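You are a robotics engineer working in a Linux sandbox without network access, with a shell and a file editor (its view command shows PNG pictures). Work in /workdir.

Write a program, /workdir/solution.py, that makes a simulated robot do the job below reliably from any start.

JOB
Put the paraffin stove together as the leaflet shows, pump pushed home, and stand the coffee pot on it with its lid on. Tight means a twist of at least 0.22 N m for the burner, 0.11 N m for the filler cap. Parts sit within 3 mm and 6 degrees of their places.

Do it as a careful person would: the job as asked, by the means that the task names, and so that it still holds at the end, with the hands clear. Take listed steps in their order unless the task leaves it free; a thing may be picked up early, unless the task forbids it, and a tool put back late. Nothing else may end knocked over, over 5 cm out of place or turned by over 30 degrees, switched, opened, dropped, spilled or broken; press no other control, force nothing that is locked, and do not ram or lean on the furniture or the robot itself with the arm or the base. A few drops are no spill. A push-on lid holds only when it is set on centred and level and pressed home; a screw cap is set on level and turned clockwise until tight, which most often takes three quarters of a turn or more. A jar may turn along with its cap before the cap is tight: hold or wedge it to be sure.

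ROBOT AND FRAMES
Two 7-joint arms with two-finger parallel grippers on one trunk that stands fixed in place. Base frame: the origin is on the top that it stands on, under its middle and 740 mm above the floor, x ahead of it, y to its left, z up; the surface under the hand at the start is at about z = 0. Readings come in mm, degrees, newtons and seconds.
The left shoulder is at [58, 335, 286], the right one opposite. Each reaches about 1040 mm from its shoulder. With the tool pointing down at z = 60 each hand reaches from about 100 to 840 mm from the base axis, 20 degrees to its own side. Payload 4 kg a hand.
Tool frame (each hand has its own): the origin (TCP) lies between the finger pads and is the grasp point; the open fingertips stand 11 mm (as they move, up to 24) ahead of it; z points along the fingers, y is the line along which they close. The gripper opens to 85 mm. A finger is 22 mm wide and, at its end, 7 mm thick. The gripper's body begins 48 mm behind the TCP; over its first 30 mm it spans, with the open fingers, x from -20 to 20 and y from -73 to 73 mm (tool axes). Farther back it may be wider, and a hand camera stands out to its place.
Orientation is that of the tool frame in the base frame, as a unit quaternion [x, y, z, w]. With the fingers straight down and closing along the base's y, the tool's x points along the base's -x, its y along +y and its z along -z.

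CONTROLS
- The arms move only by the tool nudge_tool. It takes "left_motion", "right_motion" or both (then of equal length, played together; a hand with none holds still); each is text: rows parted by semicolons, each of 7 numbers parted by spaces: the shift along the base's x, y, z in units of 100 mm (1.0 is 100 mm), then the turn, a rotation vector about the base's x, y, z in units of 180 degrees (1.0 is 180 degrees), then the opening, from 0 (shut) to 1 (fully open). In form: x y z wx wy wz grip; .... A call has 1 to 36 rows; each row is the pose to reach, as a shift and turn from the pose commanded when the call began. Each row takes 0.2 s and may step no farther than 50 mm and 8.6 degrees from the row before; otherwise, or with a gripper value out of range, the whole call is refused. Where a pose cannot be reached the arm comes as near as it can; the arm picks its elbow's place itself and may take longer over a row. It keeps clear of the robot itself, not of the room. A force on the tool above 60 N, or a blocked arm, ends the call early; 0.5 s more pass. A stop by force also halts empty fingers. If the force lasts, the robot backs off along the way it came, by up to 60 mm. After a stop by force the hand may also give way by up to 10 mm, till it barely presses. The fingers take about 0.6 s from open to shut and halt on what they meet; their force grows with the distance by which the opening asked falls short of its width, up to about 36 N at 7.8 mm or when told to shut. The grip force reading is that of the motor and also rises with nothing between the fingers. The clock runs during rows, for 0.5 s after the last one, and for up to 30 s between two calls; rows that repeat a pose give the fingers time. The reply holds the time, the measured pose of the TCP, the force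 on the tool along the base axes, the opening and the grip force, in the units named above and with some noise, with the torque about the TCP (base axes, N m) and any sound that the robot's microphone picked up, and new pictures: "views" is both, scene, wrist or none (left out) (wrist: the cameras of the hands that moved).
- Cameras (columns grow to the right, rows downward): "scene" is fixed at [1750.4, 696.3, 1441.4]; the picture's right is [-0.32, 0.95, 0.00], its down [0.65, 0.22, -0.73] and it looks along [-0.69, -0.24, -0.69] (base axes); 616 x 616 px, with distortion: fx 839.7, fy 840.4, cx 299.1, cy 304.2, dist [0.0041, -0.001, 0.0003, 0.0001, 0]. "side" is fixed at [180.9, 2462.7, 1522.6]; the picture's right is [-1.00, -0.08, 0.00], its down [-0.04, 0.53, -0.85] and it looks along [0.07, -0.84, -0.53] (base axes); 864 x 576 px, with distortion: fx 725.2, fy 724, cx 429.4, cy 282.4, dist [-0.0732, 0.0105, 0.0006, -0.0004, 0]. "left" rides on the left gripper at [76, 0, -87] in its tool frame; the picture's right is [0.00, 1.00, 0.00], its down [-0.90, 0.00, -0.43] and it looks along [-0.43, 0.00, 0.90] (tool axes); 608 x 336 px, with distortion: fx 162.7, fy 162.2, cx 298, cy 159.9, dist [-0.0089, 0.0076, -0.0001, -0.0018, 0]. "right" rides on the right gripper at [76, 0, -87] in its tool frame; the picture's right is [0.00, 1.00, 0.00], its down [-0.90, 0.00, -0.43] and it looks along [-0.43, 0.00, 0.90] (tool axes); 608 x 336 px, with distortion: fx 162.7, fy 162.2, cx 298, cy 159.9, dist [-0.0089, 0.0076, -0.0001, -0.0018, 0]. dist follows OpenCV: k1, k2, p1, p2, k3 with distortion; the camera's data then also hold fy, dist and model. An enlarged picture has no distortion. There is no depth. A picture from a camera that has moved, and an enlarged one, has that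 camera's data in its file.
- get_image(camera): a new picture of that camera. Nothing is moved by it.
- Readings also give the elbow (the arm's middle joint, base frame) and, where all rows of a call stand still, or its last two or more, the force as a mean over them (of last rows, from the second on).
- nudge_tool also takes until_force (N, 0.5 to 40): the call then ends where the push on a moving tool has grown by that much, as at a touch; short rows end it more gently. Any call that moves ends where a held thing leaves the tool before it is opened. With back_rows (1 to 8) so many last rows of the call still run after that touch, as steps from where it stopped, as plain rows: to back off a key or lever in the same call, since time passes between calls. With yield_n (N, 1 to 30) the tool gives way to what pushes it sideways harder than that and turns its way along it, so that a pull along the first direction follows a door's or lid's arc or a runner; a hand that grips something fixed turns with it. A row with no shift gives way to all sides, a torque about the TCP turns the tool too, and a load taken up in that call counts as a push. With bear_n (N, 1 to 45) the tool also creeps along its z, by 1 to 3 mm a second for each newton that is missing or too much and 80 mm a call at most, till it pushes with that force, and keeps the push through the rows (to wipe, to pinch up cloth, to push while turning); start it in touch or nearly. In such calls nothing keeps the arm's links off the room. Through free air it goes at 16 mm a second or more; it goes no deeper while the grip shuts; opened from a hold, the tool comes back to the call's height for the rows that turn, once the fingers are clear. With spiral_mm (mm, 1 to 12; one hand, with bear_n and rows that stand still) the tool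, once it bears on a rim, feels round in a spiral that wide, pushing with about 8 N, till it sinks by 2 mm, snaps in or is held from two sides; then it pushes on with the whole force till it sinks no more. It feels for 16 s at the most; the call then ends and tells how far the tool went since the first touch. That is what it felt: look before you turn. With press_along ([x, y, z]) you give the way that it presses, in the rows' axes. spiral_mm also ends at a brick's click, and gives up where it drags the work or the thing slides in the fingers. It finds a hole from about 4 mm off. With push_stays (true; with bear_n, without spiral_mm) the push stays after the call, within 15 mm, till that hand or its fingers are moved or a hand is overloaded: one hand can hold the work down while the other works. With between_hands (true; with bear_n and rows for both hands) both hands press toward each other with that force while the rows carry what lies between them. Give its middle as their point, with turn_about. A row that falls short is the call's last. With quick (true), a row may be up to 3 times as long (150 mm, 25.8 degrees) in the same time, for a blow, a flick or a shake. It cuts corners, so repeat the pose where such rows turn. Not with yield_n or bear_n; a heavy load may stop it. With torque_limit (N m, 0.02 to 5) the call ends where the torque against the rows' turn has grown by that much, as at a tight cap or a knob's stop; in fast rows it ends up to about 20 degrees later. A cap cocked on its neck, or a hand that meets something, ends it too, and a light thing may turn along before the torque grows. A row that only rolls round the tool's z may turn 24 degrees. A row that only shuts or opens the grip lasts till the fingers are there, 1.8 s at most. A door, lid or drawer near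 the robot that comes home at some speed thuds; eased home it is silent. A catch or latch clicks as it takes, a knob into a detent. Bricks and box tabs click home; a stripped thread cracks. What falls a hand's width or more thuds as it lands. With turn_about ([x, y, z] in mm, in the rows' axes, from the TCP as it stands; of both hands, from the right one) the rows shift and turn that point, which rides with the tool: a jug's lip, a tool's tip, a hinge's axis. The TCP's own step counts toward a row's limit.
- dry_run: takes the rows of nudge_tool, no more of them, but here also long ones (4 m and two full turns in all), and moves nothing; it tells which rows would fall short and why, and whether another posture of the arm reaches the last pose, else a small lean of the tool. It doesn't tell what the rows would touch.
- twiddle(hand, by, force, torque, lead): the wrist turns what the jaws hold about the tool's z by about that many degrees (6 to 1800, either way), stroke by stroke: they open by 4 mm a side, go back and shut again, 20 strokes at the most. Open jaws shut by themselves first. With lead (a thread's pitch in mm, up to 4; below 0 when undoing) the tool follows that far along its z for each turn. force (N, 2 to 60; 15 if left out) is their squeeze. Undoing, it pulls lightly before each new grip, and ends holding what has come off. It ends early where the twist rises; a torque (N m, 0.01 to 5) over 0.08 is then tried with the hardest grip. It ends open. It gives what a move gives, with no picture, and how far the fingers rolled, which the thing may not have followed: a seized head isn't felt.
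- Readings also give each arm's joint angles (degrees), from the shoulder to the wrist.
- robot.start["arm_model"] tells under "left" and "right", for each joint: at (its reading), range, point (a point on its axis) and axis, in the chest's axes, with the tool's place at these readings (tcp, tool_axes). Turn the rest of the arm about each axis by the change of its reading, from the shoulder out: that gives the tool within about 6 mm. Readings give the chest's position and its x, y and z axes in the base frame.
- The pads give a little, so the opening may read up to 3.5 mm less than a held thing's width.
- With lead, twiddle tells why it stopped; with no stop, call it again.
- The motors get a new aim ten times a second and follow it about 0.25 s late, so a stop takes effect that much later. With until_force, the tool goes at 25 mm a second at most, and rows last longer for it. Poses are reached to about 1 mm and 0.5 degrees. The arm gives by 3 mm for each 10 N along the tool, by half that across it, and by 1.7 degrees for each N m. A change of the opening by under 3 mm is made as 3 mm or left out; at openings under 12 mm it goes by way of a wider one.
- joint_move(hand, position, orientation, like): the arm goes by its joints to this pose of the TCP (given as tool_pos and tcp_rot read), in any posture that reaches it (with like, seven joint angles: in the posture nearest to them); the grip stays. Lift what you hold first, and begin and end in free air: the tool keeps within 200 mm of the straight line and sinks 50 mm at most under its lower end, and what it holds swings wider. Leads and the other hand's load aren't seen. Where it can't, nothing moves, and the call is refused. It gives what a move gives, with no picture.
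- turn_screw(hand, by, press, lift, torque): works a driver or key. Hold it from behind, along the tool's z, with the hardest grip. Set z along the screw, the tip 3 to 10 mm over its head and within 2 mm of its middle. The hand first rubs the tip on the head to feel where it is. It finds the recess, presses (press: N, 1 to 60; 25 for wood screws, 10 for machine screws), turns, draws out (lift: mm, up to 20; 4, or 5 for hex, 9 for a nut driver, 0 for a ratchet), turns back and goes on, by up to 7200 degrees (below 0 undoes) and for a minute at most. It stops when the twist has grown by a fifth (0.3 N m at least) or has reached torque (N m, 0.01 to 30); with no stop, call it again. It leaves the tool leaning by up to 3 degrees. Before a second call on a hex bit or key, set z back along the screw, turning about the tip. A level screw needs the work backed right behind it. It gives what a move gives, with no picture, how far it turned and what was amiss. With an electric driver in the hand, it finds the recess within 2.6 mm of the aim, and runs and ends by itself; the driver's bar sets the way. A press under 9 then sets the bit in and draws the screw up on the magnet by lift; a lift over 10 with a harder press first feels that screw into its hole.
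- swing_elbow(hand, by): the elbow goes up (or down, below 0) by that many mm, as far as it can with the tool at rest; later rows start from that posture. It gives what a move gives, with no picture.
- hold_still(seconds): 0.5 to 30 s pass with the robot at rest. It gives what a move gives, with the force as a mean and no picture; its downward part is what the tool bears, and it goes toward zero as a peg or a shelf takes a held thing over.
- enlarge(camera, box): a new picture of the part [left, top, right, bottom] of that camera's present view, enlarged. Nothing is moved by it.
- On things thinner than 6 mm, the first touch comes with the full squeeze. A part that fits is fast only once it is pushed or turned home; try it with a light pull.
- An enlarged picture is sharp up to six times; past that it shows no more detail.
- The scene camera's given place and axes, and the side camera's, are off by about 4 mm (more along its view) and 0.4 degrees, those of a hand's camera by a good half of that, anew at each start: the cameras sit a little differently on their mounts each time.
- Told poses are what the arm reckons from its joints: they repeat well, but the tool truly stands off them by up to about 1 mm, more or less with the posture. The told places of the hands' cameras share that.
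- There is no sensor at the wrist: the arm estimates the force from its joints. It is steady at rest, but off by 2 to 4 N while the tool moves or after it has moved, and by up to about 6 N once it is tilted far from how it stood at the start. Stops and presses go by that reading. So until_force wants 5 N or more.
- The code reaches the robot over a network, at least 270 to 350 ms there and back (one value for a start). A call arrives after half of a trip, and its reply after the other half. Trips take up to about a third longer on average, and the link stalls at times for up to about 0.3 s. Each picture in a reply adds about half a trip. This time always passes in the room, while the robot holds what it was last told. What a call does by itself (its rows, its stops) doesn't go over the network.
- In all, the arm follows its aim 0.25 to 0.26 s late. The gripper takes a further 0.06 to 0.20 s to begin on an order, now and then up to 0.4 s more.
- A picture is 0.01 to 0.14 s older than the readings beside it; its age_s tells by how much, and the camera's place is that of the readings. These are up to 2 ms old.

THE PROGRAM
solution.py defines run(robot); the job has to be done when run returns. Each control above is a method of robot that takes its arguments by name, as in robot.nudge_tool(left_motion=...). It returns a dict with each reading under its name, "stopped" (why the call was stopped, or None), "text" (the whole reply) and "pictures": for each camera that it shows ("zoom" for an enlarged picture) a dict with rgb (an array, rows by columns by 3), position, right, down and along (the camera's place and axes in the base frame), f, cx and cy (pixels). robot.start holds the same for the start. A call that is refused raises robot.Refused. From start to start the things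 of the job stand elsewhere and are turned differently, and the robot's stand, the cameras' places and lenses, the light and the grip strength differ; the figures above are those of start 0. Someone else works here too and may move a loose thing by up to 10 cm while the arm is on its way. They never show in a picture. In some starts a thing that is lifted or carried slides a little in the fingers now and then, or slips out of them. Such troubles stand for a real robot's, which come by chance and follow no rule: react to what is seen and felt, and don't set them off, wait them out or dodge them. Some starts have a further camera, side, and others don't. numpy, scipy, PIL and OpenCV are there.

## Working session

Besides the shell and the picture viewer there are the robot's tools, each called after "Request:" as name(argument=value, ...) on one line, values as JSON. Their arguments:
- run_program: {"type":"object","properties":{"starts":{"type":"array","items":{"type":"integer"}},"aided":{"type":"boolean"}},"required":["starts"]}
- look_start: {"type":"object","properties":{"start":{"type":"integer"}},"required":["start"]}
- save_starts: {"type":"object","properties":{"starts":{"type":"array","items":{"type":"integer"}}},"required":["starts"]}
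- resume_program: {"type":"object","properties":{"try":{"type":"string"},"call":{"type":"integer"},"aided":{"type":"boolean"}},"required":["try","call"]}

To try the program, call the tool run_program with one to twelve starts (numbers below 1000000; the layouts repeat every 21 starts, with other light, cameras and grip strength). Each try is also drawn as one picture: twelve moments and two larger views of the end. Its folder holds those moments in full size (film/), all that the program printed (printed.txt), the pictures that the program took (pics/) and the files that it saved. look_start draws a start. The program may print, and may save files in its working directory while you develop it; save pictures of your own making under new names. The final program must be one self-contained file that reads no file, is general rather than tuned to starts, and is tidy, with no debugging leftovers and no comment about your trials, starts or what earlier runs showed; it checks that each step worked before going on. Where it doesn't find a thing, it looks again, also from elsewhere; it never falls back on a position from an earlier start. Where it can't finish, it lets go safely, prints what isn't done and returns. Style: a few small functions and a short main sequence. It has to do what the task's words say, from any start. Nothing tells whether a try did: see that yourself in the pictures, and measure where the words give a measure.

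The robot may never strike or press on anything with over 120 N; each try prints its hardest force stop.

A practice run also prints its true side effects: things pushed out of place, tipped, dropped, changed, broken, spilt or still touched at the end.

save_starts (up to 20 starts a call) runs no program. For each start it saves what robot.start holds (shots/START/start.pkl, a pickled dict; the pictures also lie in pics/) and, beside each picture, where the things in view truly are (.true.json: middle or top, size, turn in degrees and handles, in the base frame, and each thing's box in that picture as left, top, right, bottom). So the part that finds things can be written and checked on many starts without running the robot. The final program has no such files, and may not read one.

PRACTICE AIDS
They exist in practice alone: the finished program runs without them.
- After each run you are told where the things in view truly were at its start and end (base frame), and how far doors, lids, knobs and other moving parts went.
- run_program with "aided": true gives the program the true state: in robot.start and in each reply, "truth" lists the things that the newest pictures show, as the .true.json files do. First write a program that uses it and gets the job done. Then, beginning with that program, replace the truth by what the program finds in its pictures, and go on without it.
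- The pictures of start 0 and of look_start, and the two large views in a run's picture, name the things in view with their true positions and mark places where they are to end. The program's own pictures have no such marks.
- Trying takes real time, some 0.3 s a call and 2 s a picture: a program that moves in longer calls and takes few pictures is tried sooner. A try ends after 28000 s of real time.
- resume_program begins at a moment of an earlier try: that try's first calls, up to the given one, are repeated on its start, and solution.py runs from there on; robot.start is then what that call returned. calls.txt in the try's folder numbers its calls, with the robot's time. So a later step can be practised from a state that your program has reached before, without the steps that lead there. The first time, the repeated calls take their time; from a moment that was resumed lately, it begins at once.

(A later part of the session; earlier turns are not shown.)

```bash
cd /workdir/dev && cat parts.py look.py find.py
```

```text
# ---------------------------------------------------------------- the stove's parts (mm)

SOCKETS = [turn(Z, angle) @ shift(91.1) for angle in (60, 180, 300)]
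FILLER_STUD = shift(-24, -46)
SPINS = np.array([turn(Z, angle) for angle in range(0, 360, 15)])
TUBE = shift(z=38) @ turn(Y, 90)


def tank_shape():
    """The pump's tube points along x."""
    body = lathe((75.3, 5.4), (82.3, 21.1), (82.3, 46.5), (76.4, 60.8), (58, 70), (10, 77), n=48)
    centre = [lathe((8.7, 70), (8.7, 90.3)), lathe((5, 90.3), (5, 102.5), (4, 103.5), n=16)]
    filler = [lathe((11, 65), (11, 77.5)), lathe((5, 77.5), (5, 87), (4, 88), n=16)]
    pieces = [body, *centre, *(apply(FILLER_STUD, piece) for piece in filler), apply(TUBE, lathe((11.1, 70), (11.1, 94.3)))]
    pieces += [apply(socket, box(-8.3, 8.3, -5.3, 5.3, 2.3, 57.9)) for socket in SOCKETS]
    return Shape(pieces, [apply(TUBE, lathe((10, 94.31))), *(apply(socket, oblong(-6.6, 6.6, -3.5, 3.5, 57.9)) for socket in SOCKETS)])


def turned_shape(*profiles, rims=(), step=1):
    """A round thing, from the profiles of its pieces and the (radius, height) of further rims."""
    sides = 48 if max(profiles[0])[0] > 50 else 32
    return Shape([lathe(*profile, n=sides) for profile in profiles], [lathe(rim)[::1 if rim[1] else -1] for rim in rims], step, symmetric=True)


def pump_shape():
    """From the leather at the origin along z to the knob."""
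    return turned_shape([(6.9, 0), (6.9, 10.4)], [(2.4, 10.4), (2.4, 78.5)], [(4.7, 50.6), (6.9, 56.6), (6.9, 67)],
                        [(11.4, 67), (11.4, 74.5)], [(8.3, 78.5), (9.8, 80), (9.8, 94.5), (8.3, 96)])


def burner_shape():
    return turned_shape([(10.3, 0), (10.3, 15)], [(23.5, 35.7), (23.5, 43.8)], [(23.5, 43.8), (23.5, 50)],
                        [(7, 40), (7, 55.8), (5.6, 58)], rims=[(21.5, 50)])


def leg_shape():
    """The foot is at the origin and the arm points along -x."""
    return Shape([plate([(-4.8, 0), (4.8, 0), (4.8, 164), (-1.9, 164), (-4.8, 159)], 3.8),
                  plate([(-55.9, 148.7), (-55.9, 156.2), (0, 156.2), (0, 145.6)], 3.4),
                  plate([(-11.4, 146.3), (-4.6, 138.8), (0, 150), (-11.4, 150)], 3.0),
                  plate([(-6.8, 156), (-1.9, 163.8), (0, 156)], 3.0)], step=1)


def pot_shape():
    """The handle points along x."""
    handle = [(44, 0, 76.1), (86.3, 0, 78.6), (93.6, 0, 45.7), (87.9, 0, 33.5), (58, 0, 23.7)]
    spout = [((-58, 0, 30), 9.3), ((-77.2, 0, 47.7), 7.4), ((-83, 0, 73), 5.4), ((-95.5, 0, 88.4), 4.3)]
    pieces = [lathe((55.2, 0), (60.6, 3.5), (60.6, 37), (40.4, 90), n=48)]
    pieces += [rod(a, b, 5) for a, b in zip(handle, handle[1:])] + [rod(a, b, ra, rb) for (a, ra), (b, rb) in zip(spout, spout[1:])]
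    return Shape(pieces)


def lid_shape():
    return turned_shape([(38, 0), (38, 9.5)], [(44.1, 9.5), (44.1, 11), (30, 18), (8, 23)], [(4.5, 20), (4.5, 30)],
                        [(11, 30), (11, 37.9), (7.9, 41)])


def stand_shape():
    return Shape([box(-39.7, 39.7, -74.8, 74.8, 0, 10.3)] + [box(14.5, 34.5, y - 8.5, y + 8.5, 10.3, 44.5) for y in (-50, 0, 50)])


LEG_PLACES = [shift(23.9, y, 18) @ turn(Y, -3) for y in (-50, 0, 50)]
HOLDERS = {"leg stand": ("leg", LEG_PLACES), "pump rest": ("pump", [shift(-47, 0, 20) @ turn(Y, 90)])}
IN_HOLDERS = [kind for kind, _ in HOLDERS.values()]
ON_THE_TABLE = ["tank", "pot", "ring", "leg stand", "lid", "pump rest", "peg", "spirit cup", "large cap", "filler cap", "burner", "small cap"]
CAPS = {"filler cap": 27, "spirit cup": 50.5, "small cap": 22, "large cap": 39.3}
WEIGHTS = {"tank": 5.6, "pot": 3.3}
TUMBLES = {"pump": [86 * X], "burner": [68 * X, 90 * X, 0 * X], "leg": [-71 * Y, 90 * Y, 90 * X, -90 * X],
           "ring": [0 * X, 180 * X], "lid": [0 * X, 140 * X, 180 * X], **{kind: [0 * X, 90 * X, 180 * X] for kind in CAPS}}
SHAPES = {
    "tank": tank_shape(), "pump": pump_shape(), "burner": burner_shape(), "leg": leg_shape(), "pot": pot_shape(), "lid": lid_shape(),
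    "filler cap": turned_shape([(13.3, 0), (13.55, 9), (13.55, 17.2), (5, 18)], rims=[(7.1, 0)]),
    "spirit cup": turned_shape([(25.2, 0), (25.2, 13.7)], rims=[(22.3, 13.7), (5.4, 0)]),
    "small cap": turned_shape([(11, 0), (11, 19), (10, 20.1)], rims=[(10, 20.11), (8.5, 0)]),
    "large cap": turned_shape([(19.6, 0), (19.6, 22.5), (18, 26.2), (3, 28)], rims=[(16.4, 0)]),
    "ring": turned_shape([(80.3, 0), (80.3, 8), (78.3, 10)], rims=[(36, 10), (36, 0)], step=1.5),
    "peg": turned_shape([(27.2, 0), (27.2, 10.2)], [(4.5, 10.2), (4.5, 22)]),
    "leg stand": stand_shape(),
    "pump rest": Shape([box(-50, 50, -20, 20, 0, 5)]),
    "leaflet": Shape([np.vstack([oblong(-210, 210, -97, -95, 0), oblong(-210, 210, 46, 48, 265)])], step=6),
    "leaflet's room": Shape([np.vstack([oblong(-222, 222, -112, -60, 0), oblong(-222, 222, 35, 60, 270)])], step=50),
    "table": Shape([box(-700, 700, -440, 440, -1, 0)], step=15),
}


class Thing:
    """Something on the table or on the stove. It is lost while its pose is only a guess."""

    def __init__(self, kind, pose=None):
        self.kind, self.shape, self.weight = kind, SHAPES[kind], WEIGHTS.get(kind, 1)
        self.lost, self.dropped = pose is None, False
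        self.rest_at(self.tumbles[0] if self.lost else pose)

    def rest_at(self, pose):
        self.pose, self.level, self.rest = pose, pose[2, 3], pose

    def fell(self, obstacles):
        """Takes it to have dropped straight down: back to where it was, or onto whatever is below."""
        if norm((self.pose - self.rest)[:2, 3]) < 15:
            self.pose = self.rest
        else:
            while self.skin[:, 2].min() > 0 and obstacles.query(self.skin)[0].min() > 3:
                self.pose = shift(z=-2) @ self.pose
        self.rest_at(self.pose)
        self.lost = self.dropped = True
        return Failed(f"the {self.kind} slipped out of the fingers")

    def missed(self):
        self.lost = True
        return Failed(f"the {self.kind} is not where it was")

    @property
    def corners(self):
        return apply(self.pose, self.shape.corners)

    @property
    def skin(self):
        """Points on its surface; while it is lost, also where it last rested."""
        return np.vstack([apply(pose, self.shape.skin) for pose in (self.pose, self.rest)[:1 + self.lost]])

    @property
    def middle(self):
        return apply(self.pose, self.shape.middle)

    @property
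    def tumbles(self):
        """The poses in which it may come to lie on the table, apart from its turn about the vertical."""
        return [self.shape.lying(tip) for tip in TUMBLES.get(self.kind, [0 * X])]

    @property
    def next_rest(self):
        """How it is to be put down next: upright if it can stand, else much as it lay."""
        return max(self.tumbles, key=lambda rest: rest[2, :3] @ self.rest[2, :3]) if self.kind in IN_HOLDERS else np.eye(4)

    def variants(self, pose):
        """The poses in which the thing is the same as in this one."""
        level = turn(Z, np.degrees(np.arctan2(pose[2, 1], pose[2, 0])) * (tilt(pose) > 20))
        return pose @ level @ SPINS if self.shape.symmetric else pose[None]
# ---------------------------------------------------------------- keeping track of things

SEEN, FOUND, SURE = 0.28, 0.34, 0.45
STANDING, LYING, FREE = (3, 3, 0.5, 0, 0, 3), (2, 2, 1, 2, 2, 3), (3, 3, 3, 4, 4, 4)
HELD, HELD_FLAT = (4, 1, 3, 1, 5, 1), (4, 0, 3, 0, 5, 0)


def among_things(cell, thing, views):
    """The views, with the other things as what may hide this one."""
    views = [copy(view) for view in views]
    for view in views:
        others = [t for t in cell.things if t is not thing and not t.lost and view.within(view.project(t.corners), -30).any()]
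        view.blockers = view.blockers + [(t.shape, t.pose) for t in others]
    return views


def locate(cell, thing, views, guess, moves, spread, about):
    """Fits the thing to the views, from the guess and from the best of its moves, which lie about 2 mm apart.
    The moves and the spread are in the axes of the pose "about". Gives its score, or 0 if it isn't seen."""
    views = among_things(cell, thing, views)
    starts = [guess] + search(thing.shape, about @ moves @ inv(about) @ guess, views, 2, 3)
    fits = [refine(thing.shape, pose, views, spread, 3, about) for pose in starts]
    pose, score = max(fits, key=lambda fit: fit[1] + 0.02 * (fit is fits[0]))
    if thing.dropped and thing.kind in (*CAPS, "ring") and all(hand.held is not thing for hand in cell.hands):
        flipped = refine(thing.shape, pose @ thing.shape.flip, views, spread, 3, about)
        log("   evidence", pose[2, 2].round(1), round(evidence(thing.shape, pose, views)), round(evidence(thing.shape, flipped[0], views)))  # dev
        pose, score = max((pose, score), flipped, key=lambda fit: evidence(thing.shape, fit[0], views))
    log(f"   located {thing.kind} {score:.2f} {show(pose)} moved {show(inv(thing.pose) @ pose)}", np.round([f[1] for f in fits], 2))  # dev
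    keep(thing.kind, views, [(thing.shape, pose)])  # dev
    if score < SEEN:
        return 0
    thing.pose = pose
    return score


def recheck(cell, thing, views):
    """Finds a thing close to where it stood. Gives whether it is there."""
    upright = tilt(thing.pose) < 1
    turnable = not (upright and thing.shape.symmetric)
    spread = np.multiply(STANDING if upright else LYING, [1, 1, 1, 1, 1, turnable])
    guess = shift(z=thing.level - thing.pose[2, 3]) @ thing.pose
    score = locate(cell, thing, views, guess, product(grid(14, 14), turns(Z, 12 * turnable, 2)), spread, frame(thing.middle))
    thing.pose = thing.shape.grounded(thing.pose)
    return score > 0


def look_in_hand(hand, views):
    """Finds how the held thing has slid and turned between the pads; the first view is the hand's own. Gives whether it is seen."""
    thing, tool, before = hand.held, views[0].pose @ inv(hand.camera @ hand.mount), hand.held.pose
    guess, spread = (tool @ hand.as_taken, HELD_FLAT) if thing.kind == "leg" and hand.width < 6 else (before, HELD)
    moves = product(grid(x=14, z=14), turns(Y, 24, 1.5 if thing.kind in IN_HOLDERS else 4))
    score = locate(hand.cell, thing, views, guess, moves, spread, tool)
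    if score < FOUND:
        moves = product(grid(18, 4, 30), product(turns(X, 12, 4), turns(Y, 32, 4)))
        score = locate(hand.cell, thing, views, thing.pose, moves, FREE, tool)
    hand.in_hand = inv(hand.pose) @ thing.pose
    if max(apart(inv(hand.pose) @ before @ inv(hand.in_hand), np.eye(4))) > 10:
        raise Failed(f"the {thing.kind} has slid in the fingers")
    return score > 0


def calibrate(hand, lookouts):
    """Finds how the camera truly sits on the hand, from views of the tank from near and far."""
    cell, tank, views = hand.cell, hand.cell.the("tank"), []
    hand.other.park()
    for slant in (35, 35, 35, 10):
        if hand.go_see(tank.middle, 290, slant, views, [tank]):
            views.append(hand.zoom(tank.corners))
    far = [view for some in lookouts for view in some if view.mount is hand.mount and view.clear(tank.corners).any()]
    both, fits = among_things(cell, tank, views + far), []
    for hand.mount[:] in grid(4, 4, step=4):
        pose, = search(tank.shape, tank.pose @ product(grid(14, 14), turns(Z, 3, 1.5)), views or far, 8, 1)
        for reach in (8, 4, 2):
            pose, score = refine(tank.shape, pose, both, (3, 3, 0, 0, 0, 2), reach, mount=hand.mount, play=3)
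        fits.append((score, pose, hand.mount.copy()))
    score, tank.pose, hand.mount[:] = max(fits, key=lambda fit: fit[0])
    log("   fits", np.round([f[0] for f in fits], 2))  # dev
    log("   mount", show(hand.mount), "tank", show(tank.pose), round(score, 2), len(both))  # dev
    keep("cal", views[:4], [(tank.shape, tank.pose)])  # dev


def watch(hand, thing, base, point, busy=None):
    """Views of the thing from this hand and, from the side, from the other. With both, the base is found anew and
    each camera's view is brought into line with it."""
    cell, other, points = hand.cell, hand.other, np.vstack([thing.corners, point])
    if other.duty != "watching" and not other.go_see(point, 260, 55, (), [thing, base], unit(np.cross(Z, hand.pose[:3, 1])), busy):
        return [hand.zoom(points)]
    other.duty = "watching"
    pairs = [[h.zoom(points), h.zoom(base.corners)] for h in (hand, other)]
    if not recheck(cell, base, sum(pairs, [])):
        raise base.missed()
    for pair in pairs:
        pair[0].mount = pair[1].mount = pair[0].mount.copy()
        refine(base.shape, base.pose, among_things(cell, base, pair), np.zeros(6), mount=pair[0].mount, play=0.7)
    return [pair[0] for pair in pairs]
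# ---------------------------------------------------------------- finding things

Fit = namedtuple("Fit", "score pose marks lookout")
LOOKOUTS = [(-40, 0, 0, 75, 0, 105, 0), (-15, 15, 0, 45, 0, 100, 0), (5, -5, 0, 60, 0, 105, 0)]
SWINGS = (0, 35, -20, 60, 18)


class Hopeless(Exception):
    """The job can't be finished."""


def look_round(cell, swing):
    """Views of the table from high up: for each lookout the whole picture, then enlarged parts of it."""
    lookouts, ground = [], (shift(500) @ grid(580, 860, step=20))[:, :3, 3]
    for hand in cell.hands:
        hand.take_posture(hand.raised(hand.posture, 500))
        hand.set_grip(0 if hand.held else FULL)
    for hand in cell.hands:
        hand.other.park()
        for bearing, *joints in LOOKOUTS:
            posture = np.array([hand.outward * (bearing + swing), *joints])
            room = hand.clearance(posture[None], cell.obstacles(extra=hand.other.body_points()), load=True)
            if room > 20 and hand.take_posture(posture):
                eye = (hand.pose @ hand.camera)[:3, 3]
                lookouts.append([hand.picture()] + hand.mosaic(ground[norm((ground - eye)[:, :2], axis=1) < 0.9 * eye[2]]))
    return lookouts


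def placings(shape, rest, places, slack):
    """The resting pose in all turns about the vertical, with the shape's middle over each of the places."""
    count = 1 if shape.symmetric and tilt(rest) < 5 else int(4 * shape.radius / slack)
    rest = frame(apply(rest, shape.middle) * [-1, -1, 0]) @ rest
    return product(np.float32(places), np.float32([turn(Z, 360 * i / count) @ rest for i in range(count)]))


def ranked(fits, tolerance):
    """The poses of unlike fits, in the order of the votes that they get from the lookouts."""
    fits, tally = sorted(fits, key=lambda fit: fit.score), []
    while fits:
        alike = [norm(fit.marks - fits[-1].marks, axis=1).max() < tolerance for fit in fits]
        votes = {fit.lookout: max(0, fit.score - 0.25) for fit in compress(fits, alike)}
        tally.append((sum(votes.values()), fits[-1].pose))
        fits = list(compress(fits, np.logical_not(alike)))
    log("   votes", np.sort([v for v, _ in tally])[::-1][:4].round(2))  # dev
    return [pose for votes, pose in sorted(tally, key=lambda entry: -entry[0]) if votes > 0.1]


def detect(cell, shape, rests, lookouts, near=0 * X, within=np.inf):
    """The poses in which the shape seems to lie on the table within that distance of a point, the likeliest first."""
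    slack, fits = 0.8 * shape.radius ** 0.5, []
    places = cell.table @ grid(700, 440, step=slack) if cell.table is not None else shift(300) @ grid(600, 600, step=slack)
    places = places[norm(places[:, :2, 3] - near[:2], axis=1) < within]
    known = [apply(t.pose, piece) for t in cell.things if not t.lost and t.kind not in ("ring", "pump rest") for piece in t.shape.pieces]
    if cell.table is not None and shape.radius < 200:
        rim = apply(cell.table, oblong(-700, 700, -440, 440, 0))
        known += [piece for a, b in zip(rim, np.roll(rim, 1, 0)) for piece in np.linspace([a, (29 * a + b) / 30], [(a + 29 * b) / 30, b], 30)]
    for number, views in enumerate(lookouts):
        views = among_things(cell, None, views)
        for view in views:
            view.overlooked = view.overlooked + known
        for rest in rests:
            in_sight = np.any([view.clear(places[:, :3, 3] + apply(rest, shape.middle)[2] * Z) for view in views], 0)
            spread = (slack, slack, 0, 0, 0, 8) if tilt(rest) < 5 else (slack, slack, 3, 8, 8, 8)
            for pose in search(shape, placings(shape, rest, places[in_sight], slack), views, slack, 3) if in_sight.any() else ():
                pose, score = refine(shape, exact(pose), views, spread, 1.5 * slack, frame(apply(pose, shape.middle)))
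                fits.append(Fit(score, pose, apply(pose, shape.marks), number))
    DBG[:] = fits  # dev
    return ranked(fits, 12 + slack)


def close_views(cell, thing):
    """Two views of the place where the thing is thought to be; three of a dropped thing."""
    views = []
    for hand in sorted(cell.hands, key=lambda hand: (bool(hand.held), abs(norm((hand.shoulder - thing.middle)[:2]) - 450))):
        for slant in (15, 40, 40)[len(views):2 + thing.dropped]:
            hand.other.park()
            if hand.go_see(thing.middle, 190 + thing.shape.radius, slant, views, [thing]):
                views.append(hand.zoom(thing.corners, 40 if thing.dropped else 20))
    return views


def plausible(cell, thing, pose):
    """Whether the thing can be in that pose: where it last was, or else above the table, mostly in the open,
    and with edges of its own rather than those of other things."""
    if norm(apply(pose, thing.shape.marks) - apply(thing.rest, thing.shape.marks), axis=1).max() < 15:
        return True
    points, others = apply(pose, thing.shape.skin), [t for t in cell.things if not t.lost and t is not thing]
    eye = points.mean(0) + 1000 * Z
    hidden = np.any([t.shape.hides(apply(inv(t.pose), eye), apply(inv(t.pose), points)) for t in others], 0)
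    borrowed = cKDTree(np.vstack([apply(t.pose, t.shape.points) for t in others])).query(apply(pose, thing.shape.points))[0] < 4
    return points[:, 2].min() > -5 and hidden.mean() < 0.5 and borrowed.mean() < 0.45


def sharpen(cell, thing, guess, views):
    """The score and the pose of the thing's best fit near the guess; a leg's straight post suits many edges, and counts for less."""
    thing.pose = guess
    about = frame(thing.middle) @ turn(Z, np.degrees(np.arctan2(guess[1, 2], guess[0, 2])))
    if tilt(guess) < 1:
        moves, spread = product(grid(12, 12), turns(Z, 0 if thing.shape.symmetric else 180, 2.5)), (3, 3, 0, 0, 0, 3)
    else:
        moves, spread = product(grid(12, 12, 12), product(turns(Z, 15, 5), turns(Y, 20, 5))), FREE
    score = locate(cell, thing, views, guess, moves, spread, about) * (0.85 if thing.kind == "leg" else 1)
    return score * plausible(cell, thing, thing.pose), thing.shape.grounded(thing.pose)


def look_closely(cell, thing, guess):
    """Checks and sharpens a guess. A dropped thing may lean on others in any way, and a leg's post may have
    its arm at either end and to any side. Gives the score and the pose."""
    thing.pose, shape = guess, thing.shape
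    if not (views := close_views(cell, thing)):
        return 0, guess
    fit, shown = sharpen(cell, thing, guess, views), among_things(cell, thing, views)

    def bettered(poses):
        poses = sorted((pose for pose in poses if plausible(cell, thing, pose)), key=lambda pose: -evidence(shape, pose, shown))
        fits = [fit] + [sharpen(cell, thing, shape.grounded(pose), views) for pose in poses[:1]]
        return max(fits, key=lambda fit: evidence(shape, fit[1], shown) if fit[0] else -np.inf)

    if thing.dropped and fit[0] < SURE:
        fit = bettered(home_in(shape, pose @ spin, shown) for pose in (guess, guess @ shape.flip) for spin in SPINS[::24 if shape.symmetric else 6])
    if thing.dropped and thing.kind == "leg":
        rolls = product(turns(Z, 180, 3), grid(z=40))
        twins = [twin for pose in (fit[1], fit[1] @ shape.flip) for twin in search(shape, pose @ rolls, shown, 3, 3)]
        fit = bettered(refine(shape, twin, shown, FREE, 3, frame(apply(twin, shape.middle)))[0] for twin in twins)
    return fit


def confirm(cell, thing, guesses, enough=FOUND):
    """Settles on the best of the guesses for a thing, by close looks; without any good one it stays lost."""
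    best, thing.lost = (0, thing.pose), True
    for guess in guesses:
        if best[0] < SURE:
            best = max(best, look_closely(cell, thing, guess), key=lambda option: option[0])
    thing.pose, thing.lost = thing.rest, best[0] < enough
    if not thing.lost:
        thing.rest_at(best[1])


def find_room(cell, pictures):
    """Finds the table and the leaflet; the wall stands behind the table's edge on the leaflet's side."""
    for cell.table in detect(cell, SHAPES["table"], [np.eye(4)], pictures)[:1]:
        for pose in detect(cell, SHAPES["leaflet"], [np.eye(4)], pictures)[:1]:
            cell.things.insert(0, Thing("leaflet's room", pose))
            back = cell.table[:3, 1] * np.sign((inv(cell.table) @ pose)[1, 3])
            cell.wall = np.r_[back[:2], back @ cell.table[:3, 3] + 450]
            log("table", show(cell.table), "leaflet", show(pose), "wall", cell.wall)  # dev
            return True
    cell.table = None
    return False


def find_things(cell, things, lookouts, anyhow, within):
    """Looks for the things within that distance of where they last were: as they were set down and, if dropped or
    with anyhow, as they may have tumbled. The big ones are placed roughly before a hand goes near."""
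    def guesses(thing):
        log("detect", thing.kind)  # dev
        rests = ([] if thing.dropped else [thing.rest]) + (thing.tumbles if thing.dropped or anyhow else [])
        return detect(cell, thing.shape, rests, lookouts, thing.middle, within)[:3]

    rough = {}
    for thing in things:
        if thing.shape.radius > 100 and (poses := guesses(thing)):
            rough[thing], thing.pose, thing.lost = poses, poses[0], False
    for hand in cell.hands if cell.the("tank") in rough else ():
        calibrate(hand, lookouts)
    for thing in things:
        confirm(cell, thing, rough.get(thing) or guesses(thing))


def find_lost(cell, within=280):
    """Looks where a thing last was, then nearby, then all over the table from other lookouts each time, until nothing is lost."""
    for thing in cell.things:
        if thing.lost and cell.table is not None:
            confirm(cell, thing, [thing.pose], FOUND if thing.kind in WEIGHTS else SURE)
    for swing in SWINGS:
        if lost := [thing for thing in cell.things if thing.lost]:
            lookouts = look_round(cell, swing if cell.wall is not None else -abs(swing) / 3)
            if cell.table is not None or find_room(cell, [views[:1] for views in lookouts]):
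                find_things(cell, lost, [views[1:] for views in lookouts], swing != 0, np.inf if swing else within)
    if lost := [thing.kind for thing in cell.things if thing.lost]:
        raise Hopeless(f"not found: {', '.join(lost)}")


def survey(cell):
    """Finds everything on the table, the big things first."""
    cell.things = [Thing(kind) for kind in ON_THE_TABLE]
    for holder, (kind, places) in HOLDERS.items():
        cell.the(holder).shape = SHAPES[holder].joined(SHAPES[kind], *places)
    find_lost(cell, np.inf)
    for holder, (kind, places) in HOLDERS.items():
        cell.the(holder).shape = SHAPES[holder]
        cell.things += [Thing(kind, cell.the(holder).pose @ place) for place in places]
DBG = []  # dev
```

```bash
cd /workdir/dev && cat plan.py
```

```text
# ---------------------------------------------------------------- choosing grasps

Grasp = namedtuple("Grasp", "pose width gape cost")
# What a hand does with a part, and how bad that is for each grasp: it fits it, sets it on a spot, or hands it over to another plan.
Plan = namedtuple("Plan", "cost hand spot after", defaults=(None, None))
LEANS = (0, -12, 12, -24, 24, -36, 36, -48, 48)
HOVER, NEAR = 70, 42
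MEETINGS = product(shift(420, 0, 330) @ grid(y=80, step=80), product(product(SPINS, turns(Y, 75, 15)), SPINS @ turn(Y, 90)))


def pinches(width, places, leans=LEANS, depth=9, floor=-np.inf, play=14):
    """Grasps from above each place and closing along its y, leaned about that line. The fingers come with that much
    play and reach depth past the place, less where they would come below the floor."""
    grasps = []
    for place in places:
        for lean in leans:
            c, s = np.cos(np.radians(lean)), abs(np.sin(np.radians(lean)))
            rise = max(0, floor - (place[2, 3] - depth * c - 11 * s))
            pose = shift(z=rise) @ place @ turn(Y, lean) @ DOWN @ shift(z=depth - fingertip(width))
            grasps.append(Grasp(pose, width, min(FULL, width + play), (lean / 25) ** 2))
    return grasps


def both_ways(*places):
    return [place @ turn(Z, angle) for place in places for angle in (0, 180)]


def socket_holds(*sockets):
    """Grasps that hold the tank by a leg's socket, leaned away from it."""
    places = [socket @ shift(6, 0, 48) for socket in sockets]
    return [g._replace(pose=g.pose @ turn(Z, angle), cost=g.cost / 4) for g in pinches(10.6, places, range(0, 61, 12)) for angle in (0, 180)]


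def pot_grasps():
    """By the rim, whose curve is the thicker to the fingers the more they lean, and from the side by the handle."""
    rim = [turn(Z, angle) @ shift(43, 0, 82) @ turn(Y, -20) @ turn(Z, 90) for angle in (60, 90, 120, 150, 210, 240, 270, 300)]
    handle = [shift(90.3, 0, 57) @ turn(Y, -14.4) @ turn(Z, angle) for angle in range(-90, 91, 15)]
    grasps = [g._replace(cost=4 * g.cost) for lean in LEANS for g in pinches(4 + abs(lean) / 9, both_ways(*rim), [lean], 25, play=26)]
    return grasps + [g._replace(pose=g.pose @ turn(Z, angle), cost=8) for g in pinches(11, handle, (66, 78), play=20) for angle in (0, 180)]


def dearer(grasps, extra, pose=np.eye(4)):
    """The grasps as a second choice, moved by that pose."""
    return [g._replace(pose=pose @ g.pose, cost=g.cost + extra) for g in grasps]


def leg_grasps():
    """By the knee, best with the camera on the outside, where it sees the foot; a fallen one by its arm or its post."""
    knee, post = shift(-3, 0, 150), [shift(z=z) for z in (35, 75, 115)]
    across = dearer(pinches(9.6, both_ways(turn(Z, 90)), range(-36, 37, 18), floor=-1), 3)
    across += pinches(9.6, both_ways(turn(Z, 90)), range(-36, 37, 18), floor=-7)
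    grasps = dearer(pinches(4, [knee]), 3) + pinches(4, [knee @ turn(Z, 180)])
    grasps += dearer(pinches(4, both_ways(shift(-17, 0, 151)), (-60, -48, 48, 60)), 8)
    for place in post:
        grasps += dearer(across, 12, place @ turn(X, 90)) + dearer(across, 12, place @ turn(X, -90))
        grasps += dearer(pinches(4, both_ways(np.eye(4)), range(-36, 37, 18), 5, -3.5), 12, place @ turn(Y, 90))
        grasps += dearer(pinches(4, both_ways(np.eye(4)), range(-36, 37, 18), 5, -3.5), 12, place @ turn(Y, -90))
    return grasps


def either_end(kind, grasps):
    """The grasps, and the like of them for the thing upside down."""
    return grasps + dearer(grasps, 3, SHAPES[kind].flip)


def cap_grasps(kind, height, floor):
    """From above or below; one that lies on its side is taken by its lower half, or at a slant that also suits it upright."""
    shape, width = SHAPES[kind], CAPS[kind]
    slanting = pinches(width, [frame(shape.middle)], (-60, -48, -36, 36, 48, 60), min(9, 0.6 * width - 11), 1.5)
    sideways = pinches(width, [shift(z=-1)], (-90, 90), 6) + pinches(width, [shift(z=1)], (-110, 110), 6)
    return either_end(kind, pinches(width, [shift(z=height)], floor=floor)) + dearer(slanting, 3) + [g._replace(cost=6) for g in sideways]


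GRASPS = {
    "tank": pinches(17.8, shift(z=88) @ SPINS, LEANS[:5], floor=79),
    "pump": pinches(19.6, both_ways(shift(z=87) @ turn(Y, -90)), depth=7) + dearer(pinches(13.8, both_ways(shift(z=59) @ turn(Y, -90)), depth=5), 9),
    "filler cap": cap_grasps("filler cap", 12, 3),
    "spirit cup": cap_grasps("spirit cup", 10, 2),
    "burner": pinches(47, [shift(z=43)], LEANS + (-60, 60, -72, 72)) + dearer(pinches(20.6, [shift(z=4)], (-110, -90, -70, 70, 90, 110), 6), 0),
    "small cap": cap_grasps("small cap", 20, 9),
    "large cap": cap_grasps("large cap", 21, 10),
    "leg": leg_grasps(),
    "ring": either_end("ring", pinches(46, both_ways(shift(57) @ turn(Z, 90) @ shift(z=10)), floor=1.5)),
    "pot": pot_grasps(),
    "lid": pinches(22, [shift(z=35)], floor=25) + dearer(pinches(76, [np.eye(4)], floor=-8), 3, turn(X, 180)),
}


def reaching(tools):
    """The poses that a hand passes as it comes to a grasp along its fingers."""
    return [tools @ shift(z=-back) for back in (HOVER, NEAR, 20, 8, 0)]


def lifting(tools):
    return reaching(tools) + [shift(z=25) @ tools, shift(z=60) @ tools]


def sliding(move, tools):
    return reaching(tools) + [frame(part * move) @ tools for part in (0.25, 0.5, 0.75)] + reaching(frame(move) @ tools)[::2]


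def way_costs(hand, way, obstacles, opening, weight):
    """How bad each of several ways is; way[k][i] is the k-th pose of the i-th of them."""
    stages = np.array([hand.inverse(poses) for poses in way])
    cost = np.max([hand.strain(postures, weight) for postures in stages], 0) + (tilt(way[0]) / 45) ** 2
    cost[(np.ptp(stages, axis=0) > [50, 50, 50, 50, 50, 50, 150]).any(1) | (way[0][:, 2, 2] > -0.15)] = np.inf
    gap = np.where(np.isfinite(cost), 40.0, 0)
    for postures in stages[::-1]:
        if (ok := gap > 0.5).any():
            gap[ok] = np.minimum(gap[ok], hand.clearance(postures[ok], obstacles, opening))
    return np.where(gap > 0.5, cost + 6 / (1 + np.abs(gap)), np.inf)


def grasp_costs(hand, thing, pose, grasps, way, obstacles, borne=True):
    """For each grasp on the thing in that pose: how bad it is along the way, and the best pose for the tool."""
    tools = product(thing.variants(pose), np.array([grasp.pose for grasp in grasps]))
    cost, gapes = np.zeros(len(tools)), np.resize([grasp.gape for grasp in grasps], len(tools))
    for gape in set(gapes):
        cost[gapes == gape] = way_costs(hand, way(tools[gapes == gape]), obstacles, gape, borne * thing.weight)
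    cost = cost.reshape(-1, len(grasps)) + [grasp.cost for grasp in grasps]
    return cost.min(0), tools[cost.argmin(0) * len(grasps) + np.arange(len(grasps))]


def seat_costs(hand, thing, step, grasps):
    """For each grasp: how bad it is for the step, the tool's pose at the seat, and the other hand's grasp on the tank."""
    cell, base = hand.cell, hand.cell.the(step.base)
    goal, holds = base.pose @ step.seat, [(0, None)]

    def way(tools):
        poses = reaching(tools) + [frame(step.entry * part * goal[:3, 2]) @ tools for part in (0.5, 1)] + [hover(step, goal) @ tools]
        return poses + [tools @ turn(Z, angle) for angle in (40, 80, 120) if step.torque]

    if step.holds:
        cost, tools = grasp_costs(hand.other, base, base.pose, step.holds, reaching, cell.obstacles(thing), False)
        if step.torque:
            above = cKDTree(ball_points(chain(apply(goal, 150 * Z), apply(goal, 400 * Z), 75, 6)))
            cost += (40 - hand.other.clearance(hand.other.inverse(tools), above, step.holds[0].gape)) / 10
        holds = [(cost[i], step.holds[i]) for i in np.argsort(cost)[:6] if np.isfinite(cost[i])]
    best = [(np.inf, None, None)] * len(grasps)
    for hold_cost, hold in holds:
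        holder = hold and hand.other.body_points(base.pose @ hold.pose, base.pose @ hold.pose @ shift(z=-HOVER))
        cost, tools = grasp_costs(hand, thing, goal, grasps, way, cell.obstacles(thing, extra=holder))
        if step.torque:
            cost[tilt(tools) > 5 + 30 * (hand.held is thing)] = np.inf
        best = [min(old, (c + hold_cost, tool, hold), key=lambda option: option[0]) for old, c, tool in zip(best, cost, tools)]
    return best


def hover(step, goal, height=32):
    """The shift from a seat to where the part waits before it."""
    return frame((step.entry + 7) * goal[:3, 2] + height * Z)


def free_spots(cell, thing, rest, number):
    """Poses in which the thing could be put on the table in that resting pose, clear of the others and among them."""
    hull = ConvexHull([t.middle[:2] for t in cell.things] + [hand.shoulder[:2] for hand in cell.hands])
    places = shift(380) @ grid(260, 420, step=20)
    places = places[(places[:, :2, 3] @ hull.equations[:, :2].T + hull.equations[:, 2]).max(1) < 0]
    rest = frame(apply(rest, thing.shape.middle) * [-1, -1, 0] * (tilt(rest) > 5)) @ rest
    poses = product(places, (SPINS[:1] if thing.shape.symmetric and tilt(rest) < 5 else SPINS[::3]) @ rest)
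    skin = thinned(thing.shape.skin, 15)
    room = cell.obstacles(thing).query(skin @ poses[:, :3, :3].transpose(0, 2, 1) + poses[:, None, :3, 3], distance_upper_bound=70)[0].min(1)
    order = np.argsort(norm(poses[:, :2, 3] - [380, 0], axis=1) / 12 - np.minimum(room, 60))
    poses = poses[order][room[order] > 15]
    return poses[np.sort(np.unique(np.c_[poses[:, :2, 3] // 100, poses[:, :2, 0].round(2)], axis=0, return_index=True)[1])][:number]


def grasp_now(hand):
    return [Grasp(inv(hand.in_hand), hand.width, hand.gape, 0)]


def pick_costs(cell, thing, pose):
    return {hand: grasp_costs(hand, thing, pose, GRASPS[thing.kind], lifting, cell.obstacles(thing)) for hand in cell.hands}


def fit_costs(cell, thing, step, grasps):
    return {hand: np.array([option[0] for option in seat_costs(hand, thing, step, grasps)]) for hand in cell.hands}


def all_round(thing):
    """The thing's grasps, for a round thing from four sides."""
    return [g for spin in SPINS[::6 if thing.shape.symmetric else 24] for g in dearer(GRASPS[thing.kind], 0, spin)]


def sharing_costs(held, grasps):
    """For each of the grasps: how bad it is while the other hand holds the thing as well."""
    def room(grasp):
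        stages = [(grasp.width, 0)] + [(grasp.gape, back) for back in (0, 15, 40)]
        spheres = np.vstack([hand_spheres(opening) - [0, 0, back, 0] for opening, back in stages])
        return np.c_[apply(grasp.pose, spheres[:, :3]), spheres[:, 3]]

    holder, spheres = cKDTree(ball_points(room(held))), np.array([room(grasp) for grasp in grasps])
    gap = (holder.query(spheres[..., :3], distance_upper_bound=80)[0] - spheres[..., 3] * np.where(spheres[..., 3] > 15, 1.3, 1)).min(1)
    return np.where(gap > 0.5, 25 + 10 / (1 + np.abs(gap)), np.inf)


def meeting(taker, costs):
    """How this hand best takes the thing from the other, given what each grasp costs later on, and where in the air."""
    giver, thing, options = taker.other, taker.other.held, []
    grasps, obstacles = all_round(thing), taker.cell.obstacles()
    costs = sharing_costs(*grasp_now(giver), grasps) + np.resize(costs, len(grasps))
    poses = MEETINGS @ frame(-thing.shape.middle)

    def offering(hand, grasp):
        far, near = (hand.inverse(tools) for tools in reaching(poses @ grasp.pose)[::4])
        cost = hand.strain(far) + hand.strain(near) + np.abs(far - near).max(1) / 10 + beyond(hand.outward * (poses @ grasp.pose)[:, 1, 2], -0.5, 0.2)
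        cost[np.isfinite(cost)] += 40 - hand.clearance(near[np.isfinite(cost)], obstacles)
        return cost

    offered = offering(giver, *grasp_now(giver))
    for i in np.argsort(costs)[:8]:
        cost = costs[i] + offered + offering(taker, grasps[i])
        options.append((cost.min(), grasps[i], poses[cost.argmin()]))
    cost, grasp, pose = min(options, key=lambda option: option[0])
    log("meeting", round(cost, 1), round(costs.min(), 1), show(pose))  # dev
    if not np.isfinite(cost):
        raise Failed(f"the {thing.kind} can't be handed over")
    return grasp, pose


def best_plan(thing, first, plans):
    """The best of the plans, with the grasp for it and the tool's pose."""
    plan = min(plans, key=lambda plan: (first[plan.hand][0] + plan.cost).min())
    cost = first[plan.hand][0] + plan.cost
    log("plan", thing.kind, plan.hand.side, round(cost.min(), 1), "grasp", cost.argmin(), "first", round(first[plan.hand][0][cost.argmin()], 1), "over" if plan.after else None if plan.spot is None else show(plan.spot))  # dev
    if not np.isfinite(cost.min()):
        thing.lost = True
        raise Failed(f"neither hand can take the {thing.kind} to its place")
    return plan, GRASPS[thing.kind][cost.argmin()], first[plan.hand][1][cost.argmin()]


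def choose(cell, thing, step):
    """How to take the thing for the step: straight there if that is handy, else by way of the table or of the other hand."""
    grasps = GRASPS[thing.kind]
    first, last = pick_costs(cell, thing, thing.pose), fit_costs(cell, thing, step, grasps)
    plans = [Plan(last[hand], hand) for hand in cell.hands]

    def worse_than(limit):
        return min((first[plan.hand][0] + plan.cost).min() for plan in plans) > limit

    for spot in free_spots(cell, thing, thing.next_rest, 16) if worse_than(40 if thing.kind in IN_HOLDERS else 8) else ():
        there = pick_costs(cell, thing, spot)
        onward = min((there[hand][0] + last[hand]).min() for hand in cell.hands)
        plans += [Plan(there[hand][0] + onward + 3, hand, spot) for hand in cell.hands]
    if worse_than(45):
        sharing = np.array([sharing_costs(held, all_round(thing)).reshape(-1, len(grasps)).min(0) for held in grasps])
        for _ in range(2):
            plans += [Plan((sharing + plan.cost).min(1), plan.hand.other, after=plan) for plan in plans]
    return best_plan(thing, first, plans)


def free_slides(cell, thing):
    """Shifts of the thing along the table, more or less toward the robot, that have nothing in their way."""
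    skin, obstacles, lengths = thinned(thing.skin, 8), cell.obstacles(thing), np.arange(0, 161, 10)
    for direction in turns(Z, 75, 15)[:, :3, :3] @ unit(thing.middle * [-1, -1, 0]):
        room = obstacles.query(skin + lengths[:, None, None] * direction, distance_upper_bound=30)[0].min(1)
        free = np.minimum.accumulate(room) > min(20, room[0] - 1)
        yield from (length * direction for length in lengths[free][4::4])


def choose_slide(cell, thing):
    """How to draw a heavy thing nearer where it stands too far out to be lifted with ease: hand, grasp, tool and shift, or None."""
    def remoteness(move):
        return min(beyond(norm((thing.middle + move - hand.shoulder)[:2]), 680, 10) for hand in cell.hands)

    grasps, options = GRASPS[thing.kind], []
    if thing.kind in WEIGHTS and remoteness(0) > 3 and min(cost.min() for cost, _ in pick_costs(cell, thing, thing.pose).values()) > 1.5:
        for move in (move for move in free_slides(cell, thing) if remoteness(move) < remoteness(0) - 2):
            for hand in cell.hands:
                cost, tools = grasp_costs(hand, thing, thing.pose, grasps, partial(sliding, move), cell.obstacles(thing), False)
                options.append((cost.min() + remoteness(move), (hand, grasps[cost.argmin()], tools[cost.argmin()], move)))
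    cost, slide = min(options, key=lambda option: option[0], default=(np.inf, None))
    if slide: log("slide", round(cost, 1), slide[0].side, slide[1].width, slide[3].round(), len(options))  # dev
    return slide if np.isfinite(cost) else None


def trouble(cell, steps, limit=np.inf):
    """How awkward the steps that leave little choice of grasp are with the tank where it stands, counted up to the limit."""
    total, legs = 0, (thing for thing in cell.things if thing.kind == "leg")
    for step in steps:
        if (step.holds or step.kind == "leg") and total < limit:
            thing = cell.the(step.kind) if step.holds else next(legs)
            last = fit_costs(cell, thing, step, GRASPS[step.kind][:1 if step.torque else None])
            first = None if step.torque else pick_costs(cell, thing, thing.pose)
            cost = min(100, *((last[hand] + (first[hand][0] if first else 0)).min() for hand in cell.hands))
            total += cost if step.holds else max(0, cost - 8)
    return total


def choose_stand(cell, steps):
    """How to take the tank to a spot that is much handier for the steps, or None."""
    tank, plans, limit = cell.the("tank"), [], trouble(cell, steps) - 4
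    log("trouble", round(limit + 4, 1))  # dev
    if limit < 8:
        return None
    here, first = tank.pose, pick_costs(cell, tank, tank.pose)
    for spot in free_spots(cell, tank, tank.next_rest, 48):
        tank.pose = spot
        onward, there = trouble(cell, steps, limit), pick_costs(cell, tank, spot)
        for hand in cell.hands:
            if (cost := (first[hand][0] + there[hand][0]).min() + onward) < limit:
                plans, limit = [Plan(there[hand][0], hand, spot)], cost
    tank.pose = here
    return best_plan(tank, first, plans) if plans else None
```

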